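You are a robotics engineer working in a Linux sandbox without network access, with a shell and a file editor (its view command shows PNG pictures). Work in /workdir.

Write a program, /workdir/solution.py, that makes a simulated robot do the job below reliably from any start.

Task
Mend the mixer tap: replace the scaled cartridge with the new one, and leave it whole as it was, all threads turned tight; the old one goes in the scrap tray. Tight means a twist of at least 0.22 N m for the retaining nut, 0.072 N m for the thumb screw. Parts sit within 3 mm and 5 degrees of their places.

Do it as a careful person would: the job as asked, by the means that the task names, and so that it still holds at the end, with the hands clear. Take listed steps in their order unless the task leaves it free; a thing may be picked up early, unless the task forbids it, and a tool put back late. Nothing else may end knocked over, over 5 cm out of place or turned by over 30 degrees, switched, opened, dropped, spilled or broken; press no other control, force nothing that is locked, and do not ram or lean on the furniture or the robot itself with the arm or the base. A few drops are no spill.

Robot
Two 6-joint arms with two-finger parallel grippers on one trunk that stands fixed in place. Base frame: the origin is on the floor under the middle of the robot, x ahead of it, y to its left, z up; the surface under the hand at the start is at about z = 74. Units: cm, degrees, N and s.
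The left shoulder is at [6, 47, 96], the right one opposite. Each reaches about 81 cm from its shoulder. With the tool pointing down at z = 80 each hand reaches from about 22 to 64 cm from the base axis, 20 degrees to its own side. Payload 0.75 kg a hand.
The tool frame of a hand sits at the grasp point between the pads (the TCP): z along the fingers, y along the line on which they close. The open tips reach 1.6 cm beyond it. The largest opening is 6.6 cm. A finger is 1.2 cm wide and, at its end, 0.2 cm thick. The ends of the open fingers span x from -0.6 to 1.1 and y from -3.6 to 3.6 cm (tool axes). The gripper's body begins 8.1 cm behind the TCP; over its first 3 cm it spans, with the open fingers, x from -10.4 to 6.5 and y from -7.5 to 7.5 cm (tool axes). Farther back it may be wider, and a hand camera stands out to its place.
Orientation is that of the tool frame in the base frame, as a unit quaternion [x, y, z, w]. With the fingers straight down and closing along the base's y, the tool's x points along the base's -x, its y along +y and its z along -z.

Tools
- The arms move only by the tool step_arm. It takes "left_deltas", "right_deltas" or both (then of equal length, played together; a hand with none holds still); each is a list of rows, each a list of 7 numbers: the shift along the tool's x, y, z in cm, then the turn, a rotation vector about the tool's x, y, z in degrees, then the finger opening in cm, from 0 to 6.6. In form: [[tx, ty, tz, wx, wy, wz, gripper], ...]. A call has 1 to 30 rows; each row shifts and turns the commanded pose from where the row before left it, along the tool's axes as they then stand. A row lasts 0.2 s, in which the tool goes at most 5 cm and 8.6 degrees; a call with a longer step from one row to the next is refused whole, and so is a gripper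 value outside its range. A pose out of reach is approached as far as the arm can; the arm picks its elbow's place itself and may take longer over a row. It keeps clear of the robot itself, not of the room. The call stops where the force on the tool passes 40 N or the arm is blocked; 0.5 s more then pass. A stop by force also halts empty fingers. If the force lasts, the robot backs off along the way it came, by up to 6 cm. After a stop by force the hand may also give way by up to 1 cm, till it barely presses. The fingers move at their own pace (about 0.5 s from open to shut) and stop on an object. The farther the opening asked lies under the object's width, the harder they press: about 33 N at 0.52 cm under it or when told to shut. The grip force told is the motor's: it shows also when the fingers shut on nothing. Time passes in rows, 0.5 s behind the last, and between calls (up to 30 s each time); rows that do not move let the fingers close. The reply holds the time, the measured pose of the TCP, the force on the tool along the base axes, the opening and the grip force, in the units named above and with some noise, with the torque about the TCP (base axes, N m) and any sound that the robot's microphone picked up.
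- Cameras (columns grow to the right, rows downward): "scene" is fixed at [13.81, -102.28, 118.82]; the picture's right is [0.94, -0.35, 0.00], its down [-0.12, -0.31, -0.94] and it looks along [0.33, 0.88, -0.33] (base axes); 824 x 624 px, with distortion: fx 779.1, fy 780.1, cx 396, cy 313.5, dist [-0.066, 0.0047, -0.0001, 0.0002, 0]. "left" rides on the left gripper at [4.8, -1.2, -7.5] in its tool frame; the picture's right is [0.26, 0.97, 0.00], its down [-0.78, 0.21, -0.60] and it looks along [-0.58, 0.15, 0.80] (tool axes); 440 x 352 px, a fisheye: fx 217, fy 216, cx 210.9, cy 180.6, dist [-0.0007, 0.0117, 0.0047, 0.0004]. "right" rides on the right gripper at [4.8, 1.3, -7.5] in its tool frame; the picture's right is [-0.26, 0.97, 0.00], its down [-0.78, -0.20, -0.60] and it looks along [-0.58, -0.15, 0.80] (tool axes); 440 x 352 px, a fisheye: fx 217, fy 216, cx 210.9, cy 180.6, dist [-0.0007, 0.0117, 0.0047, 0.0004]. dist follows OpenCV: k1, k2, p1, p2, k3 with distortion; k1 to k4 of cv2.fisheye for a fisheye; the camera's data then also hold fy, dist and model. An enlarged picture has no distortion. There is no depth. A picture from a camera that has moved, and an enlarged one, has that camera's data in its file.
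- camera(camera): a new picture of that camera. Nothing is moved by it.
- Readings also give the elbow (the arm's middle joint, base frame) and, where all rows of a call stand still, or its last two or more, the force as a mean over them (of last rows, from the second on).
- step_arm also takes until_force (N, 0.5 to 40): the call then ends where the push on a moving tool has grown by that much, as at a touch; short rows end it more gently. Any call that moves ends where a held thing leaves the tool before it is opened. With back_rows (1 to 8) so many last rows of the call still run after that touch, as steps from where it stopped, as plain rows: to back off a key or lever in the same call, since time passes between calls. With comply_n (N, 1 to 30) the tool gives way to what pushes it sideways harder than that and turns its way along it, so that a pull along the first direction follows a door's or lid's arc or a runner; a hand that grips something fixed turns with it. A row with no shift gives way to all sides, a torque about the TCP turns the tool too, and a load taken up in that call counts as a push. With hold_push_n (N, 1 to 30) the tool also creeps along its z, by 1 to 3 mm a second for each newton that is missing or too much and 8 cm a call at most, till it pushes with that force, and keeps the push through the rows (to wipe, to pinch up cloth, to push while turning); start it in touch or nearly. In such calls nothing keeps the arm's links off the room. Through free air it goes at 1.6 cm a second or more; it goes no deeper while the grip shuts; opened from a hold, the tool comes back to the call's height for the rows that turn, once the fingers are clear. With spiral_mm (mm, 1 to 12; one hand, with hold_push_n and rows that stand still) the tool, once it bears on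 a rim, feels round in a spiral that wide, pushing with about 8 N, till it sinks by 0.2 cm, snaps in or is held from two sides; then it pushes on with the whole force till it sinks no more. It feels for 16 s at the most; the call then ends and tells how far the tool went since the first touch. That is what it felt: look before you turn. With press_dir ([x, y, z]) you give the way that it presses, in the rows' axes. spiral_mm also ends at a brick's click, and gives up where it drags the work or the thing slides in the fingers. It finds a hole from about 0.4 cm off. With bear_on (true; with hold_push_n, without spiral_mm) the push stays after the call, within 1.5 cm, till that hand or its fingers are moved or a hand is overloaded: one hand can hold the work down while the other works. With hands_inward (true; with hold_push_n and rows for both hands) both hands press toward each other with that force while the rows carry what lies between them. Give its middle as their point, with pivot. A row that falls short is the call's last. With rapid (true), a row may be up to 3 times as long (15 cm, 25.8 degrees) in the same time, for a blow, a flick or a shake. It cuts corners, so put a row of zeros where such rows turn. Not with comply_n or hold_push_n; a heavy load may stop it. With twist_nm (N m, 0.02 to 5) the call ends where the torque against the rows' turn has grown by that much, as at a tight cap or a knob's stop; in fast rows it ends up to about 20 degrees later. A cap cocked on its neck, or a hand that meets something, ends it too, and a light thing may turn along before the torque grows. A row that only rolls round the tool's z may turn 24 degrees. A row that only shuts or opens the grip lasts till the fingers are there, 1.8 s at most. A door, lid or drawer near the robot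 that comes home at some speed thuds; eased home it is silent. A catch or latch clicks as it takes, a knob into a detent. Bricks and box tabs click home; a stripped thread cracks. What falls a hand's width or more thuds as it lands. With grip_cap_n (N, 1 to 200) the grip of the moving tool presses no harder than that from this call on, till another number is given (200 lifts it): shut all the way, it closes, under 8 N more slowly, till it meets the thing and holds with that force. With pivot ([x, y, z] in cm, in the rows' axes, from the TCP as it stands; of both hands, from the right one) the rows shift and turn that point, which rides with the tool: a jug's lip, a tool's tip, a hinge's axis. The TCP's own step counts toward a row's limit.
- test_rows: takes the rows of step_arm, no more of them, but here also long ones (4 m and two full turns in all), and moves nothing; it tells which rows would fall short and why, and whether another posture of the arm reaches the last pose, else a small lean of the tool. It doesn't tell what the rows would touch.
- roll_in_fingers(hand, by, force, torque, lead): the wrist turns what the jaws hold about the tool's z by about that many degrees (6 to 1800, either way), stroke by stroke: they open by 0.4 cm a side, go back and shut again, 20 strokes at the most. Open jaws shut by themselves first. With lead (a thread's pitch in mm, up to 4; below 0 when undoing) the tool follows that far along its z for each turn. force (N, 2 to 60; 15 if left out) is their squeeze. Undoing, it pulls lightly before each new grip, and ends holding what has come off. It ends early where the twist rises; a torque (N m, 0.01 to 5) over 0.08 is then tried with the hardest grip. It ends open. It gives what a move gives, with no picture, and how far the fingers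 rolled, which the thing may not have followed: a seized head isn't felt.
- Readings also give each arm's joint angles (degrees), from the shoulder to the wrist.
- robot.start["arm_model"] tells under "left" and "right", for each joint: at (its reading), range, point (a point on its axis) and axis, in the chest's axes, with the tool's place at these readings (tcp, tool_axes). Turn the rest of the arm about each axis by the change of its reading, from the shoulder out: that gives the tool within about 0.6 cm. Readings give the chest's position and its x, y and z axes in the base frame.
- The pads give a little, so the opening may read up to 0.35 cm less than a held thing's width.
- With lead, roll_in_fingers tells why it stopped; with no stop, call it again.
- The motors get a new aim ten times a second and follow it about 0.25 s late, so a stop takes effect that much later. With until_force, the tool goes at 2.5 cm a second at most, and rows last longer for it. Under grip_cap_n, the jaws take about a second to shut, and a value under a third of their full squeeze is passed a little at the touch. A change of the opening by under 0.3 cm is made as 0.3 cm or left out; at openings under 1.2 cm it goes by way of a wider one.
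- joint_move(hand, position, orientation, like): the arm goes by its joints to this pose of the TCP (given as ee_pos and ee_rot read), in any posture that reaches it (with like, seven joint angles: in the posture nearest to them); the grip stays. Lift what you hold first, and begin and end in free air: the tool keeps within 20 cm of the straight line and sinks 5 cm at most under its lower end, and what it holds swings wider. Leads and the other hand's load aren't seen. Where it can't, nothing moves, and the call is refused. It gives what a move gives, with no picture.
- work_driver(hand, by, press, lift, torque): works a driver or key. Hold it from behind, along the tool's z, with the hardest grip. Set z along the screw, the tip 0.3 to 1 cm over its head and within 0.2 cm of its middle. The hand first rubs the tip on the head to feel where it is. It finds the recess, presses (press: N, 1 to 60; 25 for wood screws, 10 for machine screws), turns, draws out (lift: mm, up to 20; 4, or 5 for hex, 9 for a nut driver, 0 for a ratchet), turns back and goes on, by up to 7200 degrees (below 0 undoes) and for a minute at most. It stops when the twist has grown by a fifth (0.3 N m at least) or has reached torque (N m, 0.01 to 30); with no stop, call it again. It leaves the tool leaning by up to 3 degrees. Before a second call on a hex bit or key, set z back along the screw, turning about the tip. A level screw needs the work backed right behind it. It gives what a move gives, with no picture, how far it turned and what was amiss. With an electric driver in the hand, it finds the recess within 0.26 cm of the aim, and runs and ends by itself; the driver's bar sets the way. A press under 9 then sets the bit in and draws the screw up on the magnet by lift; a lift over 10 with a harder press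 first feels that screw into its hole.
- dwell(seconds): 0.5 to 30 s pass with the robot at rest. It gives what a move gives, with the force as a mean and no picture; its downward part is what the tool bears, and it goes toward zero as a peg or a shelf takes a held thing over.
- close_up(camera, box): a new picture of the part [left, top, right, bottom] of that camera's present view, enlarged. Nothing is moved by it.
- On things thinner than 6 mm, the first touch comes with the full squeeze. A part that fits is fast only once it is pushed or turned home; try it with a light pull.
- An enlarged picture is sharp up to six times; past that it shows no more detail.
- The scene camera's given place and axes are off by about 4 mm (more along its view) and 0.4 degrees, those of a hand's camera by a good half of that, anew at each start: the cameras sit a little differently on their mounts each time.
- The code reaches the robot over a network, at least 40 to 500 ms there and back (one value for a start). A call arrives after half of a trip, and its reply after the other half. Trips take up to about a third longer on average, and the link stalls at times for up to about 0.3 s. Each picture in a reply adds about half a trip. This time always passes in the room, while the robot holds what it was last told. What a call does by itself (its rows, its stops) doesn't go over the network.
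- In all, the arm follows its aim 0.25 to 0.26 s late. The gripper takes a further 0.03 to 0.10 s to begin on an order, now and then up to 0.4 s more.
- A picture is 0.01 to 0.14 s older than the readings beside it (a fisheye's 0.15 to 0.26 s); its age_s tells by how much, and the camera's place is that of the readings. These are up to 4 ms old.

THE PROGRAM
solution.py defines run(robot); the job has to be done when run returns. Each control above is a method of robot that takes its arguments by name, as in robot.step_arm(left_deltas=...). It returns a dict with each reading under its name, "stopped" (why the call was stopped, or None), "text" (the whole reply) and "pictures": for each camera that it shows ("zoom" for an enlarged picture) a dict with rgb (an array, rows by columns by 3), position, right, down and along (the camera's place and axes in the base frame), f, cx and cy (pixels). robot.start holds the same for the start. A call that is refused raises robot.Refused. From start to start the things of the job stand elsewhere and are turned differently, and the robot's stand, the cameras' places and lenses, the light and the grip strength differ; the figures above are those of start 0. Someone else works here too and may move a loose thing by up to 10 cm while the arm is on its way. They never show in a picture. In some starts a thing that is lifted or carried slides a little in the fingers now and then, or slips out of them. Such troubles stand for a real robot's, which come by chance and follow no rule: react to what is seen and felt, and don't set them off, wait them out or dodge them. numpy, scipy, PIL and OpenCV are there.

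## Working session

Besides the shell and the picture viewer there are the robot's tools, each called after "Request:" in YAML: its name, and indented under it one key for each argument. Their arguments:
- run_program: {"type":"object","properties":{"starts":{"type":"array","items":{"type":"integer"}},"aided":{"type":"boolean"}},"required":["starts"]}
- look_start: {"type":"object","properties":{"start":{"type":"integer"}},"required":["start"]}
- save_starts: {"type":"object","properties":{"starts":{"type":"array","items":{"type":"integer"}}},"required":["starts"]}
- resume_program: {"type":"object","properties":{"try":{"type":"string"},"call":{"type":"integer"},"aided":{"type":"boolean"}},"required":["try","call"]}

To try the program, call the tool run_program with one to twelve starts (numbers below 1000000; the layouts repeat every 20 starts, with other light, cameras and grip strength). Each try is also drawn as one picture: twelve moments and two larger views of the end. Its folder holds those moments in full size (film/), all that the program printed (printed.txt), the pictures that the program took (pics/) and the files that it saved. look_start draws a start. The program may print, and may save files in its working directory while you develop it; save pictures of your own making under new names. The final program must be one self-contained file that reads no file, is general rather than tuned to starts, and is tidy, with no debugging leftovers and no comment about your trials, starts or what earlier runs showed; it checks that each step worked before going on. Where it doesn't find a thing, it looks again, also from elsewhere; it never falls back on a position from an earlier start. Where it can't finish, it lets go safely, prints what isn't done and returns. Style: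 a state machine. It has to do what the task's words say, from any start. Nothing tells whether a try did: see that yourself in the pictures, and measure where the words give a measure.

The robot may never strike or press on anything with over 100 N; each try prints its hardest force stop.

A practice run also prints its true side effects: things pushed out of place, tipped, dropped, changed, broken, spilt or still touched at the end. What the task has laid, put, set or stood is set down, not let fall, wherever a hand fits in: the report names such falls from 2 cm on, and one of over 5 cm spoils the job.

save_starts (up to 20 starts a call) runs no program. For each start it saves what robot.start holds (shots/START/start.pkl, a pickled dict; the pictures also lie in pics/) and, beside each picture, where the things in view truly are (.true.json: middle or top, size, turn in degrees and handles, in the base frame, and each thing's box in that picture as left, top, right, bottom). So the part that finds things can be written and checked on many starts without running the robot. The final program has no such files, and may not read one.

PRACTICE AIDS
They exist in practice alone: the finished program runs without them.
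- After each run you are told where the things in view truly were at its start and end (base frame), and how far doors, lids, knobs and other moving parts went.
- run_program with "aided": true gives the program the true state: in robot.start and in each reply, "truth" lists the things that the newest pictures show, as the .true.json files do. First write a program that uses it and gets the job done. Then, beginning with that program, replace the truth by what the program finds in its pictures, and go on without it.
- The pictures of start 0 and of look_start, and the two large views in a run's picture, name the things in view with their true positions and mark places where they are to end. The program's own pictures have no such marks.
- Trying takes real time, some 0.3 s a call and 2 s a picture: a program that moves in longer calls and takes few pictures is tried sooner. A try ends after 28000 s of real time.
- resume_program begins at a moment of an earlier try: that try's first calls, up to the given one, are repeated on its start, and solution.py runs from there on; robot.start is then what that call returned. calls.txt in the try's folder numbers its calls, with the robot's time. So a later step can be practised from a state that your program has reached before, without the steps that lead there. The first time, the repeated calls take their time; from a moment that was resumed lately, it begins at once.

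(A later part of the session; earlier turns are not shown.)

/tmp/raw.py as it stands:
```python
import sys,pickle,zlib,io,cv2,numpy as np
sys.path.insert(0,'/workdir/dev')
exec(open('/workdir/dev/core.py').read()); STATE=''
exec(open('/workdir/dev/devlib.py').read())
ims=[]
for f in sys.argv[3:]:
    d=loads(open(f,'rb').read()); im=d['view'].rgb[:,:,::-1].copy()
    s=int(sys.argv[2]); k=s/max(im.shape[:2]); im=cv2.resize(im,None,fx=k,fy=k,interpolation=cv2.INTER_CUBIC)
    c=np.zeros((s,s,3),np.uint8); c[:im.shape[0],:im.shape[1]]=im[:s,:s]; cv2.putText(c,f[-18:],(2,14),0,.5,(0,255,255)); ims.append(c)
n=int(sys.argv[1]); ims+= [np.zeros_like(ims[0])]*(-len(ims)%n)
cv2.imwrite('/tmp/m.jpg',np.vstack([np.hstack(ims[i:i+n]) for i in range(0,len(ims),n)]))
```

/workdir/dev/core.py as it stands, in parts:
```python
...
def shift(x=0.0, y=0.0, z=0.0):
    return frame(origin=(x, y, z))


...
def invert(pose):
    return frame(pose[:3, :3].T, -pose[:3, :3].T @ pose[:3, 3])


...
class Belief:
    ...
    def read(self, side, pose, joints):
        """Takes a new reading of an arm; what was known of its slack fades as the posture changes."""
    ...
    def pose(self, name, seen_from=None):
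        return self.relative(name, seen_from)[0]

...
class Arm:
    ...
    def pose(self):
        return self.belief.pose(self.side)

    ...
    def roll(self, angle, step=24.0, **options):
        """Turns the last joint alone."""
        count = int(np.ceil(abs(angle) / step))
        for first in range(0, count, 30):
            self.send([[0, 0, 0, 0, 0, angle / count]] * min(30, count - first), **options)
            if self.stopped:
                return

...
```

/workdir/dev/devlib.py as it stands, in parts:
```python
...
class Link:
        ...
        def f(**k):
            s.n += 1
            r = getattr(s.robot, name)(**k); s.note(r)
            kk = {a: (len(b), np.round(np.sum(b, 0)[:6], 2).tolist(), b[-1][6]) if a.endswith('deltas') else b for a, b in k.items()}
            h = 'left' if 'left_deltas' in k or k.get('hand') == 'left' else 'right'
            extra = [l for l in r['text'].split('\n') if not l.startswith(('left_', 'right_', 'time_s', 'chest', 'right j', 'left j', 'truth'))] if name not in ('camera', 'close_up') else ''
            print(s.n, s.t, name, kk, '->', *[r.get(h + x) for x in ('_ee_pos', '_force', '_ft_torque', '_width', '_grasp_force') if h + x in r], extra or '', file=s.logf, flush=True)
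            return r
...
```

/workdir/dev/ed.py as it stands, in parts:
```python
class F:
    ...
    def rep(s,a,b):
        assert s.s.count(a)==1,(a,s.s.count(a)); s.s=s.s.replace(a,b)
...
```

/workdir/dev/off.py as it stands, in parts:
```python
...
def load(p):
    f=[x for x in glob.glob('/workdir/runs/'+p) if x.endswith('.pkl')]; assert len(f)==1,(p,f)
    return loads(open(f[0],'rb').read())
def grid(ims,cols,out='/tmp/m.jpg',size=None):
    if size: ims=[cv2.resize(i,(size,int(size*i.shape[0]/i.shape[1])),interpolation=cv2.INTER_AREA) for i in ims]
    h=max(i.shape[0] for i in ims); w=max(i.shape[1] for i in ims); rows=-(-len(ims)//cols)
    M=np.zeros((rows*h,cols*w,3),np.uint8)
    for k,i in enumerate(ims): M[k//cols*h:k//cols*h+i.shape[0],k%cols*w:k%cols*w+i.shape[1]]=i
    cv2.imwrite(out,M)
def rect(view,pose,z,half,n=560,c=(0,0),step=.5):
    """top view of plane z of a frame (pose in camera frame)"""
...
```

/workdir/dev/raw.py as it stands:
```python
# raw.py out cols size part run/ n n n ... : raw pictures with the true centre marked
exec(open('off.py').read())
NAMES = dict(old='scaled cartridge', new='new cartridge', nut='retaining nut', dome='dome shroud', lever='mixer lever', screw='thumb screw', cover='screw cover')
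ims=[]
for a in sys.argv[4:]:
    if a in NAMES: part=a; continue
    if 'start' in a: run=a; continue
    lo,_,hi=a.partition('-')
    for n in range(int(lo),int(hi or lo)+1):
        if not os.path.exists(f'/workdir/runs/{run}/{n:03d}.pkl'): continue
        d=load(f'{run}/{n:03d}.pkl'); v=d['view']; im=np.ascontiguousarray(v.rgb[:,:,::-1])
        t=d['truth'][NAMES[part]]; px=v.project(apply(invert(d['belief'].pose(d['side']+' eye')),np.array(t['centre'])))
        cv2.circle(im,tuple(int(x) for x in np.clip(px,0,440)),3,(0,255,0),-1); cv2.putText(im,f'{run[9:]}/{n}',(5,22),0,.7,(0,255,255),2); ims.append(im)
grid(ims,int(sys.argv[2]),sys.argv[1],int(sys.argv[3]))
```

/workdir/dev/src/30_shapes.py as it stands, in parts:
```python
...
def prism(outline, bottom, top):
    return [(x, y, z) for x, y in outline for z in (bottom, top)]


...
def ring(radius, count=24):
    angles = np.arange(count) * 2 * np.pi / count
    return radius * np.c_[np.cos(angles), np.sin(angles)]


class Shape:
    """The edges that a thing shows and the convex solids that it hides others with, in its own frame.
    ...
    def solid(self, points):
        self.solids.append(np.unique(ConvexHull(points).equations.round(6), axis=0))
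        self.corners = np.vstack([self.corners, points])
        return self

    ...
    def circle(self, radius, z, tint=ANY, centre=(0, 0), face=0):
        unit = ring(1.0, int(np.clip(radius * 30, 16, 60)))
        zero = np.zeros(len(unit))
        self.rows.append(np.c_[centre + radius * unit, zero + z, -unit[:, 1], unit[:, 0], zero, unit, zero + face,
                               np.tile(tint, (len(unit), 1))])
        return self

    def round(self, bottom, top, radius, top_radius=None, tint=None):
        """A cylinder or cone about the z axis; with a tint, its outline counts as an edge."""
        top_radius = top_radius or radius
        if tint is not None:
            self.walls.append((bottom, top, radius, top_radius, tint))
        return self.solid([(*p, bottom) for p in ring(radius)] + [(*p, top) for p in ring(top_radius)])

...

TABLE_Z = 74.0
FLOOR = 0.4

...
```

```bash
cd /workdir/dev; cat off.py; python3 raw.py /tmp/m.jpg 5 330 nut 031_start62 668-673 031_start69 319-323 031_start77 348-352 031_start61 350-362 cover 031_start69 133-137 031_start72 50-55 dome 031_start62 461-470 031_start71 520-535
```

```text
import glob,os
STATE=''
exec(open('/workdir/dev/core.py').read()); exec(open('/workdir/dev/devlib.py').read())
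def load(p):
    f=[x for x in glob.glob('/workdir/runs/'+p) if x.endswith('.pkl')]; assert len(f)==1,(p,f)
    return loads(open(f[0],'rb').read())
def grid(ims,cols,out='/tmp/m.jpg',size=None):
    if size: ims=[cv2.resize(i,(size,int(size*i.shape[0]/i.shape[1])),interpolation=cv2.INTER_AREA) for i in ims]
    h=max(i.shape[0] for i in ims); w=max(i.shape[1] for i in ims); rows=-(-len(ims)//cols)
    M=np.zeros((rows*h,cols*w,3),np.uint8)
    for k,i in enumerate(ims): M[k//cols*h:k//cols*h+i.shape[0],k%cols*w:k%cols*w+i.shape[1]]=i
    cv2.imwrite(out,M)
def rect(view,pose,z,half,n=560,c=(0,0),step=.5):
    """top view of plane z of a frame (pose in camera frame)"""
    u=(np.arange(n)+.5)/n*2*half-half; X,Y=np.meshgrid(u+c[0],-u+c[1]); P=np.stack([X,Y,X*0+z],-1)
    im=np.ascontiguousarray(view.sample(view.project(apply(pose,P)),view.rgb)[:,:,::-1])
    im=(255*(im/255)**.7).astype(np.uint8)
    for g in np.arange(-12,12,step):
        for h in np.arange(-12,12,step):
            a,b=(g-c[0]+half)/2/half*n,(half-h+c[1])/2/half*n
            if 0<a<n and 0<b<n: cv2.circle(im,(int(a),int(b)),2 if g==0 or h==0 else 1,(0,255,0) if g%1==0 and h%1==0 else (255,0,255),-1)
    return im
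def adjust(make,p0,items,free,iters=6,show=True,extra=None):
    """items: (view, pose in cam, cov, blockers)"""
    p=dict(p0); poses=[it[1] for it in items]; fits=[]
    for it in range(iters):
        n=len(free); H=np.diag([1/.15**2]*n); g=-H@np.array([p[k]-p0[k] for k in free]); fits=[]
        for v,M,C,bl in items:
            f=Fit(v,make(**p),M,C,bl); fits.append(f)
            if f.share<.3: continue
            pose=M@from_twist(f.twist); eye=invert(pose)[:3,3]; rows=make(**p).edges(eye); at,normal,tint,motion=f.trace()
            allp=v.project(apply(pose,rows[:,:3])); idx=np.array([np.argmin(np.abs(allp-a).sum(1)) for a in at])
            steps=np.arange(-3,3.1,.25); look=v.edginess(at[:,None]+normal[:,None]*steps[:,None],normal,tint,1.0,True)
            k=look.argmax(1); r=steps[k]; w=np.tanh(np.maximum(look.max(1),0)/.03)*(k>0)*(k<len(steps)-1)/(1+r**2)*min(1,100/len(at))
            J=[]
            for key in free:
                r2=make(**{**p,key:p[key]+1e-4}).edges(eye)
                J.append(((v.project(apply(pose,r2[idx,:3]))-at)*normal).sum(1)/1e-4 if len(r2)==len(rows) else 0*r)
            J=np.array(J).T; A=np.einsum('ni,nij->nj',normal,motion); S=np.linalg.inv(f.prior)
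            Haa=A.T*w@A+S; Hap=A.T*w@J; ga=A.T@(w*r)-S@f.twist
            H+=J.T*w@J-Hap.T@np.linalg.solve(Haa,Hap); g+=J.T@(w*r)-Hap.T@np.linalg.solve(Haa,ga)
        d=np.linalg.solve(H,g)
        for k,x in zip(free,d): p[k]+=x*1.3
    print({k:(round(float(p[k]),3),round(float(s),3)) for k,s in zip(free,np.sqrt(np.diag(np.linalg.inv(H))))})
    for f in fits: print('  n',f.count,'share %.2f'%f.share,f.count and 'sur %.1f'%f.surprise,f.twist)
    return p,[overlay(it[0],[f],1) for it,f in zip(items,fits)]
```

View /tmp/m.jpg

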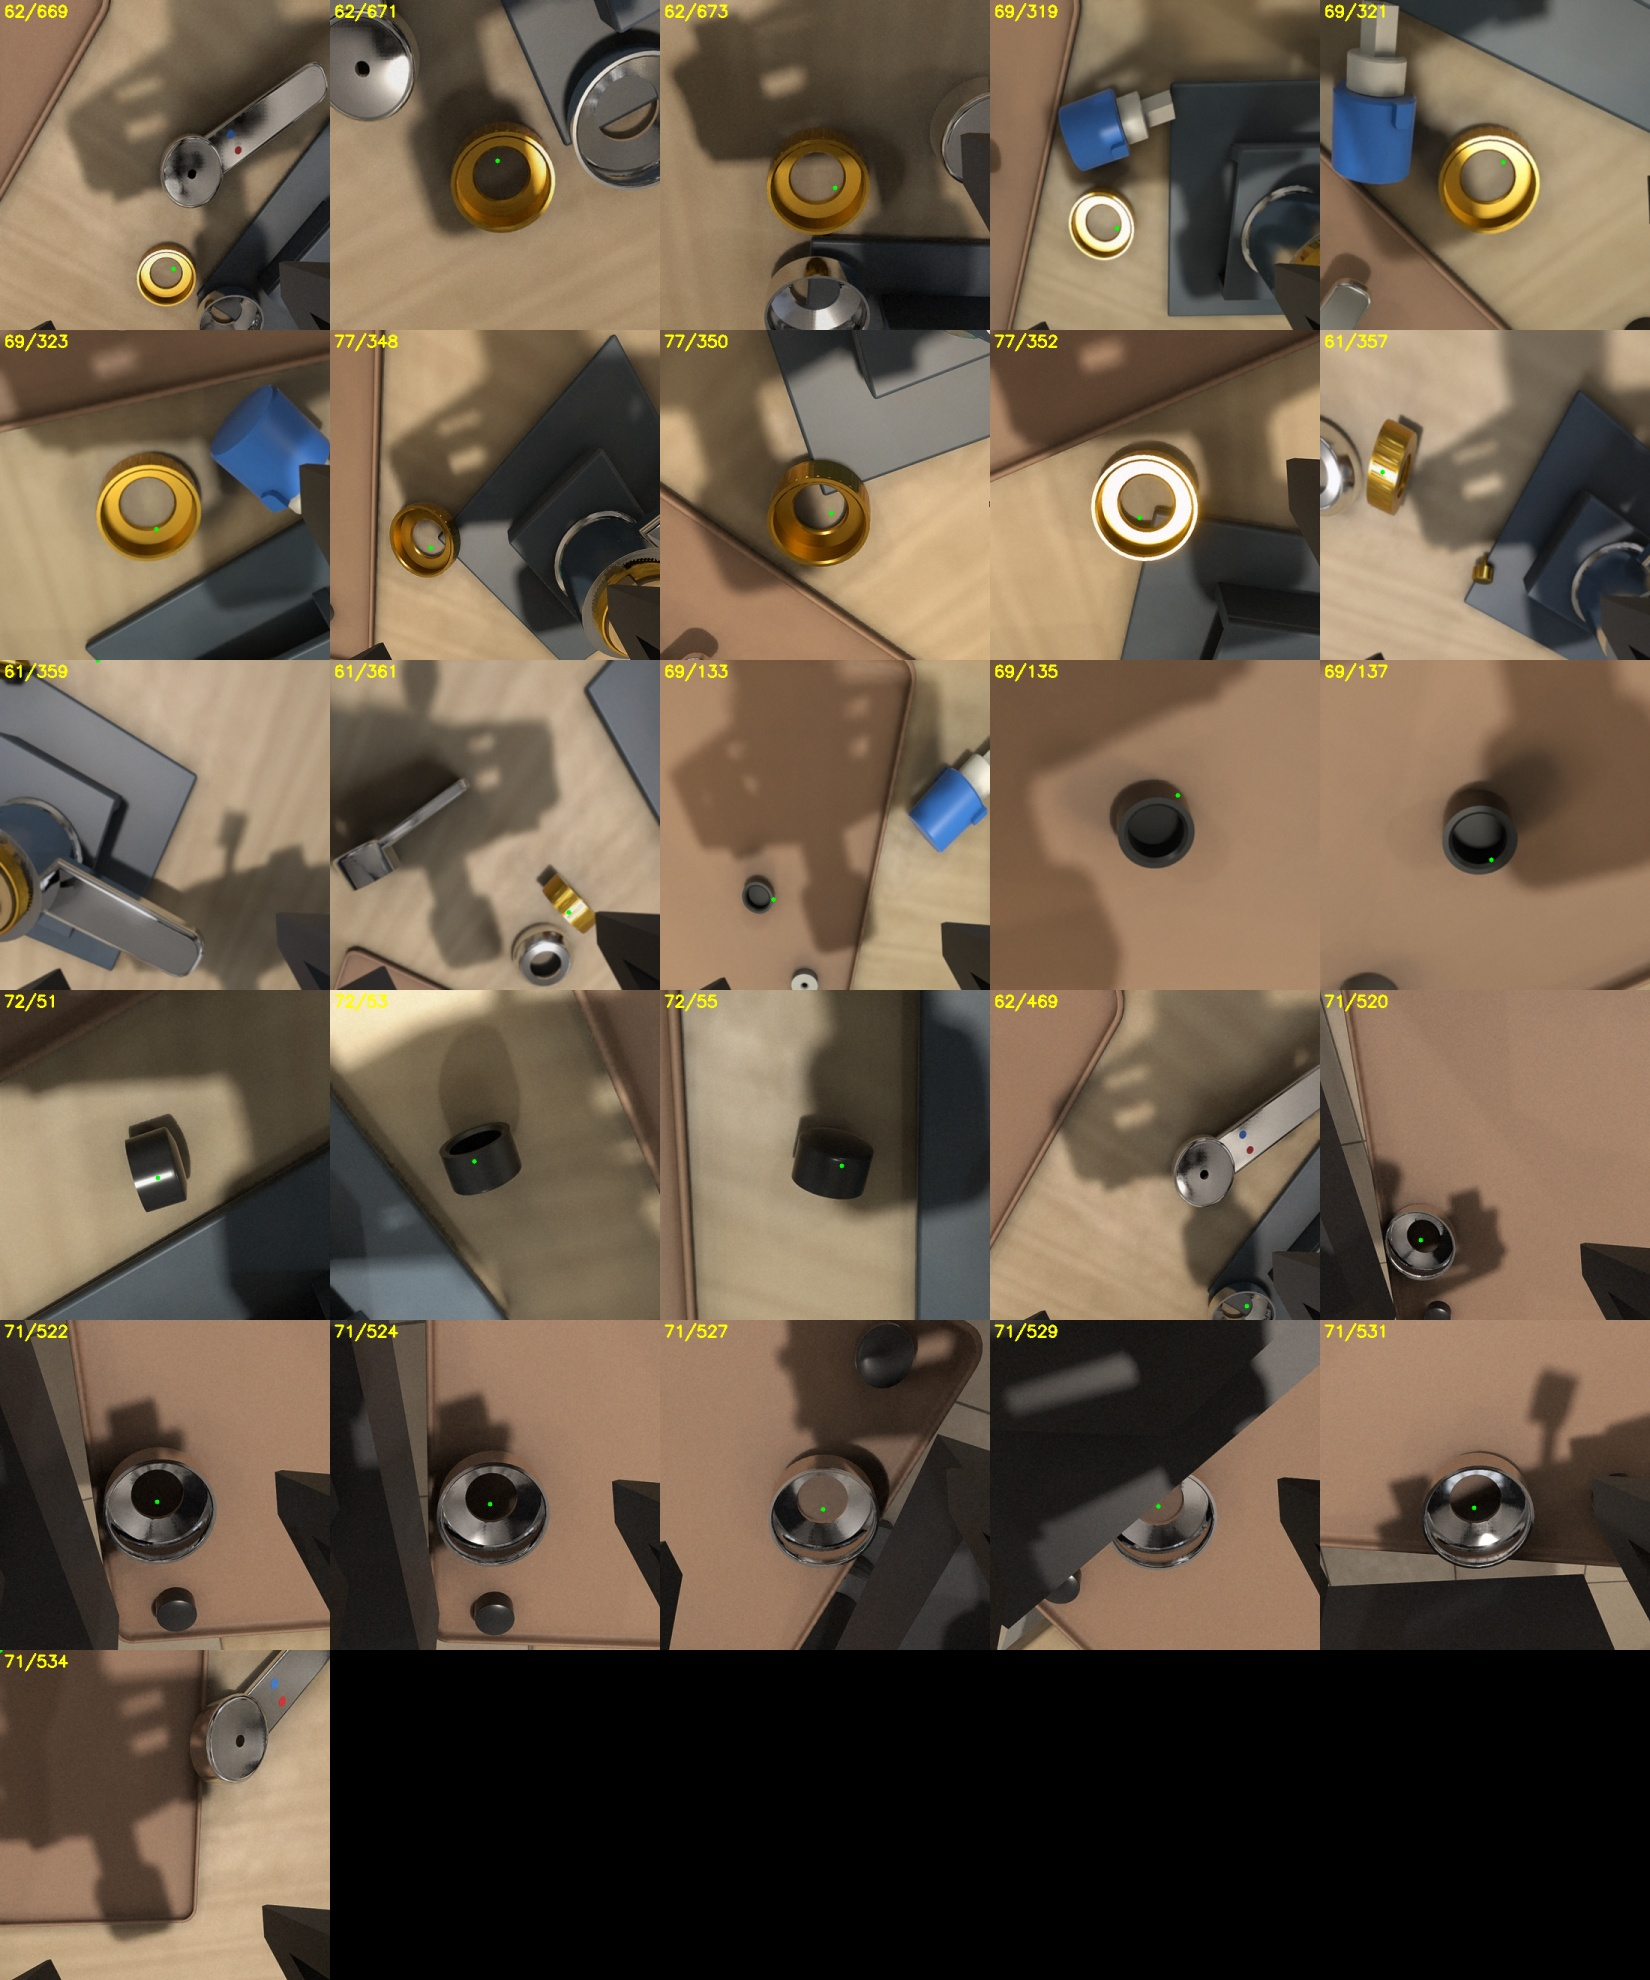

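```bash
cd /workdir/dev; python3 rep.py 029 | cut -c1-160 | grep -E "##|left the|DROP" | head -50; python3 rep.py 030 | cut -c1-160 | grep -E "##|left the" | head -60; cat rep.py
```

```text
## 029_start40
## 029_start41
## 029_start42
## 029_start43
## 029_start44
## 029_start45
## 029_start46
## 029_start47
## 030_start100
## 030_start60
[36 79s]    !! the cover left the fingers [40.1, -12.6, 92.3], -133.0, 0
[122 208s]    !! the screw left the fingers [40.1, -12.6, 91.8], 23.0, 0
[185 302s]    !! the lever left the fingers [38.2, -9.8, 90.5], -147.0, 3
[236 378s]    !! the dome left the fingers [40.0, -12.7, 87.9], -146.0, 0
## 030_start61
[98 176s]    !! the screw left the fingers [45.2, -22.5, 75.4], -10.0, 58
## 030_start62
[111 199s]    !! the screw left the fingers [47.3, -19.9, 74.9], 92.0, 180
## 030_start63
[41 96s]    !! the cover left the fingers [44.4, -31.5, 74.7], -174.0, 0
[105 218s]    !! the screw left the fingers [52.6, -25.7, 74.9], -5.0, 180
## 030_start64
[101 173s]    !! the screw left the fingers [35.5, -26.8, 74.8], 175.0, 90
## 030_start65
[141 228s]    !! the lever left the fingers [41.0, -19.4, 75.5], -179.0, 0
## 030_start66
[144 225s]    !! the lever left the fingers [38.6, -23.8, 75.3], -159.0, 16
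## 030_start67
[143 224s]    !! the lever left the fingers [31.7, -18.5, 75.5], 180.0, 0
## 030_start68
[36 88s]    !! the new left the fingers [45.1, -31.1, 77.3], -62.0, 0
## 030_start69
[39 111s]    !! the new left the fingers [45.9, -28.4, 76.1], -158.0, 83
[64 176s]    !! the new left the fingers [43.7, -46.4, 77.7], 29.0, 0
## 030_start70
[38 96s]    !! the new left the fingers [48.4, -39.4, 77.7], -79.0, 0
import re,sys,glob
prev=None
NAMES = dict(old='scaled cartridge', new='new cartridge', nut='retaining nut', dome='dome shroud', lever='mixer lever', screw='thumb screw', cover='screw cover')
for d in sorted(glob.glob(f'/workdir/runs/{sys.argv[1]}_start*')):
    print('##',d.split('/')[-1]); last=None
    for l in open(d+'/log.txt'):
        l=l.rstrip(); n=l.split(']')[0]+']'
        if '** DROP' in l: last=re.search(r"\('(\w+)'",l).group(1); print(n,'DROP',last,re.search(r'p\[.*?\]',l).group(0))
        elif '!! SETBACK' in l:
            what=l.split('SETBACK ')[1].split(' | ')[0]; p=next((k for k in NAMES if f'the {k}' in what),None)
            t=re.search(re.escape(NAMES[p])+r"': \((.*?)\)",l) if p else None
            s=f'   !! {what[:70]} {t.group(1) if t else ""}'
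            if s!=prev: print(n,s)
            prev=s; continue
        elif 'ABANDON' in l: print(l)
        elif ' identify' in l and '->' in l and '-> False' not in l: print(re.sub(r'array|np.float64','',l)[:190])
        else: continue
        prev=None
```

```bash
cd /workdir/dev; cat exp3.py | head -50; for s in 40 41 42 43 44 45 46 47; do echo "# $s"; tail -4 ../runs/029_start$s/printed.txt | cut -c1-250; done; grep -h "SETBACK the lever left" ../runs/0[12]*/log.txt | grep -o "'mixer lever': ([^)]*)"
```

```text
import os
def truth_of(cell, arm, name, tag, point):
    arm.picture(apply(invert(cell.belief.pose(arm.eye)), np.array(point) + prism(ring(6, 8), -3, 3)))
    t = L.fresh.get(NAMES[name]); say('T', tag, name, t and (t['centre'], t['foot_top_z'], t['yaw'], t['tilt']), status(arm))
def arc(name, grip, ground, angles):
    """positions of the grip point as the thing rolls about ground's x axis"""
    corners = SHAPES[name].corners - grip
    h = np.array([-apply(turn(x=a), corners)[:, 2].min() for a in angles])
    y = grip[1] - np.r_[0, np.cumsum((h[1:] + h[:-1]) / 2 * np.radians(np.diff(angles)))]
    return apply(ground, np.c_[0 * y, y, h])
def tumble(cell, arm, name, grip, total, cap, width, low, tag):
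    ground = cell.pose(name); roll = heading(ground) + 90
    if abs(arm.wrist_turn(hand_at(ground[:3, 3], roll))) > 160: roll += 180
    if name == 'new' and abs(arm.wrist_turn(hand_at(ground[:3, 3], roll))) > 160: roll += 180
    pts = arc(name, np.array(grip, float), ground, np.linspace(0, total, int(abs(total) / 5) + 1))
    tools = [hand_at(p + (0, 0, 1.15), roll) for p in pts]
    arm.opening = width + 1.6
    cell.travel(arm, shift(z=3) @ tools[0]); cell.sight.look(arm, name)
    d = cell.pose(name)[:3, 3] - ground[:3, 3]; tools = [shift(*d) @ t for t in tools]; pts = pts + d
    for rep, order in enumerate((1, -1)):
        way = tools[::order]; n = len(way); P = pts[::order]
        arm.go(shift(z=0.2) @ way[0], pace=0.5); arm.settle(way[0], 1.6)
        arm.grip(0, grip_cap_n=cap if rep else 3); arm.send([np.zeros(6)] * 3)
        truth_of(cell, arm, name, f'{tag} {rep} gripped cap {cap if rep else 3}', P[0])
        cuts = [1, n // 4, n // 2, 3 * n // 4, n]
        for a, b in zip(cuts, cuts[1:]):
            arm.follow([shift(z=-low * min(1, i / 4, (n - 1 - i) / 4)) @ way[i] for i in range(a, b)], rest=1)
            truth_of(cell, arm, name, f'{tag} {rep} at {abs(total) * (b - 1) / (n - 1):.0f}', P[b - 1])
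        arm.grip(width + 1.6, grip_cap_n=200)
        arm.go(shift(z=3) @ way[-1], pace=.8, rest=1)
        truth_of(cell, arm, name, f'{tag} {rep} released', P[-1])
        if rep == 0:
            for sw in (40, -100):
                cell.view_from(arm, P[-1], 90, -40 + sw); arm.picture(); truth_of(cell, arm, name, f'{tag} view', P[-1])
            open(f'state_{L.n:03d}_tipped_{name}.bin', 'wb').write(dumps((L.n, L.truth, J, 'resume')))
            cell.travel(arm, shift(z=3) @ way[-1])
    cell.withdraw(arm, 6)
def run(robot):
    state = begin(robot); job = J; cell = job.cell; arm = cell.right
    k = int(os.getcwd().split('start')[-1])
    cap = [1, 2, 4, 8][k % 4]; low = [0.05, 0.2][k // 4 % 2]
    say('cap', cap, 'low', low)
    try:
        while state.__name__ != 'take_off': state = job.attempt(state)
        tray = cell.pose('tray')[:3, 3]
        cell.pick_up(arm, 'new', 0)
        cell.set_down(arm, 'new', cell.upright('new', tray + (0, 0, FLOOR), -90))
        tumble(cell, arm, 'new', (0, 0, 5.9), 88, cap, 1.0, low, 'C')
        cell.sight.things.discard('new')
        cell.belief.local['new'] = cell.belief.local['new']
# 40
# 41
EXC at 24 Setback('the new is not where it was')
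# 42
# 43
# 44
# 45
# 46
# 47
EXC at 24 Setback('the new is not where it was')
'mixer lever': ([45.4, -35.0, 75.9], -178.0, 0)
'mixer lever': ([47.3, -36.7, 75.9], -179.0, 0)
'mixer lever': ([38.6, -24.1, 75.1], 128.0, 176)
```

```bash
cd /workdir/dev; sed -n 50,80p exp3.py; for s in 40 42 43 44 45 46; do echo "# $s"; grep -E "\] T L" ../runs/029_start$s/log.txt | cut -c1-130 | grep -E "released|gripped|view"; done; ls ../runs/029_start4*/*tipped*
```

```text
        cell.belief.local['new'] = cell.belief.local['new']
        try:
            cell.find_tray(cell.last_place('tray', 0)); cell.pick_up(arm, 'new', 0)
            cell.set_down(arm, 'new', cell.upright('new', tray + (-8, -8, FLOOR), -90))
        except Exception: cell.back_off(arm)
        for name in ('cover', 'screw'):
            job.take_off()
            if name == 'screw': job.put_aside()
            else: cell.set_down(arm, name, cell.upright(name, tray + (-8, 8, FLOOR), -90))
        job.take_off()
        cell.set_down(arm, 'lever', shift(*(tray + (0, 1, FLOOR))) @ turn(z=180))
        open(f'state_{L.n:03d}_lever_down.bin', 'wb').write(dumps((L.n, L.truth, J, 'resume')))
        tumble(cell, arm, 'lever', (0, -7.3, 2.3), -178, cap, 2.1, low, 'V')
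    except Exception as e:
        say('EXC', traceback.format_exc()); print('EXC at', L.n, repr(e))
# 40
# 42
# 43
# 44
# 45
# 46
../runs/029_start40/state_074_tipped_new.bin
../runs/029_start40/state_263_tipped_lever.bin
../runs/029_start42/state_074_tipped_new.bin
../runs/029_start42/state_271_tipped_lever.bin
../runs/029_start43/state_068_tipped_new.bin
../runs/029_start43/state_295_tipped_lever.bin
../runs/029_start44/state_071_tipped_new.bin
../runs/029_start44/state_261_tipped_lever.bin
../runs/029_start45/state_074_tipped_new.bin
../runs/029_start45/state_265_tipped_lever.bin
../runs/029_start46/state_073_tipped_new.bin
../runs/029_start46/state_267_tipped_lever.bin
```

```bash
cd /workdir/dev; for s in 40 42 43 44 45 46; do echo "# $s"; grep -E "\] T V 0" ../runs/029_start$s/log.txt | cut -c1-110 ; done
```

```text
# 40
[246 401s] T V 0 gripped cap 3 lever ([47.1, -43.6, 75.9], [74.4, 77.3], -179.0, 0) p[ 48.41 -39.94  77.78] F[
[248 404s] T V 0 at 41 lever ([47.0, -46.1, 78.9], [74.4, 83.5], -178.0, 39) p[ 48.33 -43.59  83.03] F[ 0.6 -0
[250 407s] T V 0 at 86 lever ([47.1, -51.0, 80.0], [74.4, 85.5], -179.0, 80) p[ 48.48 -50.98  85.09] F[-6.5  0
[252 409s] T V 0 at 132 lever ([47.2, -52.5, 79.8], [74.3, 85.3], -177.0, 96) p[ 48.7  -53.13  84.51] F[ 1.7 -
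[254 412s] T V 0 at 178 lever ([48.1, -58.4, 75.9], [73.7, 78.0], -177.0, 172) p[ 49.17 -60.54  77.36] F[-12. 
[257 415s] T V 0 released lever ([44.8, -58.7, 75.9], [73.7, 78.0], 175.0, 172) p[ 47.45 -60.7   77.29] F[ 7.5
# 42
[254 440s] T V 0 gripped cap 3 lever ([42.3, -33.1, 75.9], [74.4, 77.4], -180.0, 0) p[ 42.77 -29.74  78.14] F[
[256 443s] T V 0 at 41 lever ([42.2, -35.5, 78.9], [74.4, 83.3], -179.0, 38) p[ 42.57 -33.39  83.28] F[ 5.8  3
[258 447s] T V 0 at 86 lever ([42.5, -40.3, 79.8], [74.4, 85.2], 180.0, 90) p[ 42.72 -40.93  85.18] F[1.7 0.6 
[260 450s] T V 0 at 132 lever ([42.4, -46.5, 75.9], [73.7, 78.0], -180.0, 172) p[ 42.74 -47.72  82.17] F[ 0.9 
[262 453s] T V 0 at 178 lever ([42.9, -46.6, 75.8], [73.7, 78.0], -179.0, 173) p[ 43.23 -50.3   77.28] F[-10.9
[265 456s] T V 0 released lever ([40.3, -46.9, 75.9], [73.7, 78.0], 173.0, 172) p[ 41.59 -50.74  77.32] F[ 5.3
# 43
[278 429s] T V 0 gripped cap 3 lever ([44.9, -41.5, 75.9], [74.4, 77.3], 179.0, 0) p[ 44.79 -36.1   77.64] F[-
[280 432s] T V 0 at 41 lever ([44.8, -43.9, 79.1], [74.4, 83.8], 178.0, 42) p[ 44.81 -39.78  83.19] F[ 7.6  1.
[282 434s] T V 0 at 86 lever ([44.4, -48.8, 79.9], [74.5, 85.2], 178.0, 90) p[ 44.62 -47.1   84.97] F[2.1 0.2 
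[284 437s] T V 0 at 132 lever ([44.2, -55.1, 75.9], [73.7, 78.0], 178.0, 172) p[ 44.61 -53.82  82.07] F[-5.5  
[286 440s] T V 0 at 178 lever ([44.8, -55.3, 75.9], [73.7, 78.0], 178.0, 172) p[ 45.55 -56.92  77.3 ] F[-12.1 
[289 444s] T V 0 released lever ([42.7, -55.2, 75.9], [73.7, 78.0], 171.0, 172) p[ 44.4  -56.89  77.36] F[ 4.7
# 44
[244 510s] T V 0 gripped cap 3 lever ([37.7, -45.0, 75.9], [74.4, 77.3], 179.0, 0) p[ 36.67 -39.87  77.95] F[-
[246 514s] T V 0 at 41 lever ([37.5, -47.6, 78.9], [74.4, 83.3], 179.0, 38) p[ 36.49 -43.6   83.05] F[-0.1  0.
[248 519s] T V 0 at 86 lever ([37.5, -52.4, 79.9], [74.5, 85.2], 179.0, 90) p[ 36.52 -50.81  84.74] F[ 1.8 -0.
[250 523s] T V 0 at 132 lever ([37.4, -58.5, 75.9], [73.7, 78.0], 179.0, 172) p[ 36.61 -57.65  81.98] F[-5.1  
[252 526s] T V 0 at 178 lever ([38.0, -58.8, 75.9], [73.7, 78.0], 179.0, 172) p[ 37.41 -60.75  77.22] F[-12.8 
[255 531s] T V 0 released lever ([35.0, -58.8, 75.9], [73.7, 78.0], 173.0, 172) p[ 35.34 -60.63  77.52] F[ 4. 
# 45
[248 416s] T V 0 gripped cap 3 lever ([38.0, -45.5, 75.9], [74.4, 77.3], -179.0, 0) p[ 37.7  -41.55  77.69] F[
[250 419s] T V 0 at 41 lever ([38.0, -47.9, 79.1], [74.4, 83.7], -180.0, 42) p[ 37.74 -45.3   83.23] F[ 0.4  0
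[252 423s] T V 0 at 86 lever ([38.0, -52.5, 79.8], [74.4, 85.2], 180.0, 90) p[ 37.77 -52.6   84.69] F[-1.9  1.
[254 425s] T V 0 at 132 lever ([38.1, -58.7, 75.9], [73.7, 78.0], -180.0, 172) p[ 37.7  -56.36  83.74] F[ 2.1 
[256 428s] T V 0 at 178 lever ([38.8, -59.0, 75.9], [73.7, 78.0], -179.0, 172) p[ 38.46 -62.36  77.37] F[1.1 0
[259 431s] T V 0 released lever ([37.6, -59.1, 75.9], [73.7, 78.0], 170.0, 172) p[ 37.74 -62.41  78.52] F[ 5.4
# 46
[250 404s] T V 0 gripped cap 3 lever ([38.8, -37.9, 75.9], [74.4, 77.3], -179.0, 0) p[ 38.99 -33.04  77.64] F[
[252 407s] T V 0 at 41 lever ([38.9, -40.2, 79.1], [74.4, 83.8], -179.0, 42) p[ 39.3  -36.66  83.27] F[ 7.4  2
[254 410s] T V 0 at 86 lever ([37.9, -45.6, 79.8], [74.0, 85.6], -153.0, 96) p[ 39.43 -44.24  84.94] F[1.2 0.6
[256 413s] T V 0 at 132 lever ([33.4, -50.7, 76.3], [74.1, 78.6], 57.0, 90) p[ 39.5  -50.86  81.99] F[1.4 0.8 
[258 416s] T V 0 at 178 lever ([33.4, -50.7, 76.3], [74.1, 78.6], 57.0, 90) p[ 39.43 -53.73  76.01] F[-7.1  2.
[261 419s] T V 0 released lever ([33.3, -50.9, 76.3], [74.1, 78.6], 56.0, 90) p[ 39.51 -53.81  78.84] F[-0.9  
```

```bash
cd /workdir/dev; cp -r src src_v10; python3 - <<'E'
from ed import F
with F('src/30_shapes.py') as f:
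    f.rep('''TABLE_Z = 74.0
''','''def whole_cap(radius, mouth, wall, top_radius, top, hole, tint):
    """A cap that is open below: a round wall up to `wall`, and a roof, with or without a hole, up to `top`."""
    shape = Shape().round(wall - 0.25, top, radius, top_radius).circle(radius, 0, tint, face=-1).circle(mouth, 0)
    shape.walls.append((0, wall, radius, radius, tint))
    for sector in zip(ring(1.0, 16), np.roll(ring(1.0, 16), 1, axis=0)):
        shape.solid(prism([*np.multiply(sector, mouth), *np.multiply(sector, radius)], 0, wall))
    return shape.circle(top_radius, top, tint, face=1)


TABLE_Z = 74.0
''')
E
cd /workdir; python3 dev/build.py >/dev/null; cd dev; python3 - <<'E'
exec(open('off.py').read())
# rectified top views of flipped parts
ims=[]
for run,n,name,z in [('031_start69',323,'nut',1.6),('031_start62',673,'nut',1.6),('031_start69',137,'cover',1.28),('031_start69',135,'cover',1.28),('031_start71',522,'dome',2.7),('031_start71',527,'dome',2.7)]:
    D=load(f'{run}/{n:03d}.pkl'); B=D['belief']; t=D['truth'][dict(nut='retaining nut',cover='screw cover',dome='dome shroud')[name]]; print(t)
    E=B.pose('right eye'); v=D['view']
    c=np.array(t['centre']); foot=t['foot_top_z'][0]
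    # ray through the picture's middle to the rim plane
    ray=E[:3,:3]@np.r_[(v.size/2-v.centre)/v.focus,1]; 
    P=shift(c[0],c[1],foot)
    ims.append(rect(v,invert(E)@P,t['foot_top_z'][1]-foot,4 if name!='cover' else 2.5,520))
grid(ims,3)
E
```

```text
{'name': 'retaining nut', 'centre': [42.7, -24.9, 74.8], 'size': [4.6, 4.6, 1.6], 'yaw': -14.0, 'tilt': 180, 'foot_top_z': [74.0, 75.5]}
{'name': 'retaining nut', 'centre': [45.9, -11.7, 74.8], 'size': [4.6, 4.6, 1.6], 'yaw': -150.0, 'tilt': 180, 'foot_top_z': [74.0, 75.5]}
{'name': 'screw cover', 'centre': [45.1, -38.5, 75.1], 'size': [2.4, 2.4, 1.4], 'yaw': 42.0, 'tilt': 180, 'foot_top_z': [74.4, 75.8]}
{'name': 'screw cover', 'centre': [45.1, -38.5, 75.1], 'size': [2.4, 2.4, 1.4], 'yaw': 42.0, 'tilt': 180, 'foot_top_z': [74.4, 75.8]}
{'name': 'dome shroud', 'centre': [21.0, -55.0, 75.7], 'size': [5.2, 5.2, 2.7], 'yaw': -156.0, 'tilt': 180, 'foot_top_z': [74.4, 77.1]}
{'name': 'dome shroud', 'centre': [21.0, -55.0, 75.7], 'size': [5.2, 5.2, 2.7], 'yaw': -156.0, 'tilt': 180, 'foot_top_z': [74.4, 77.1]}
```

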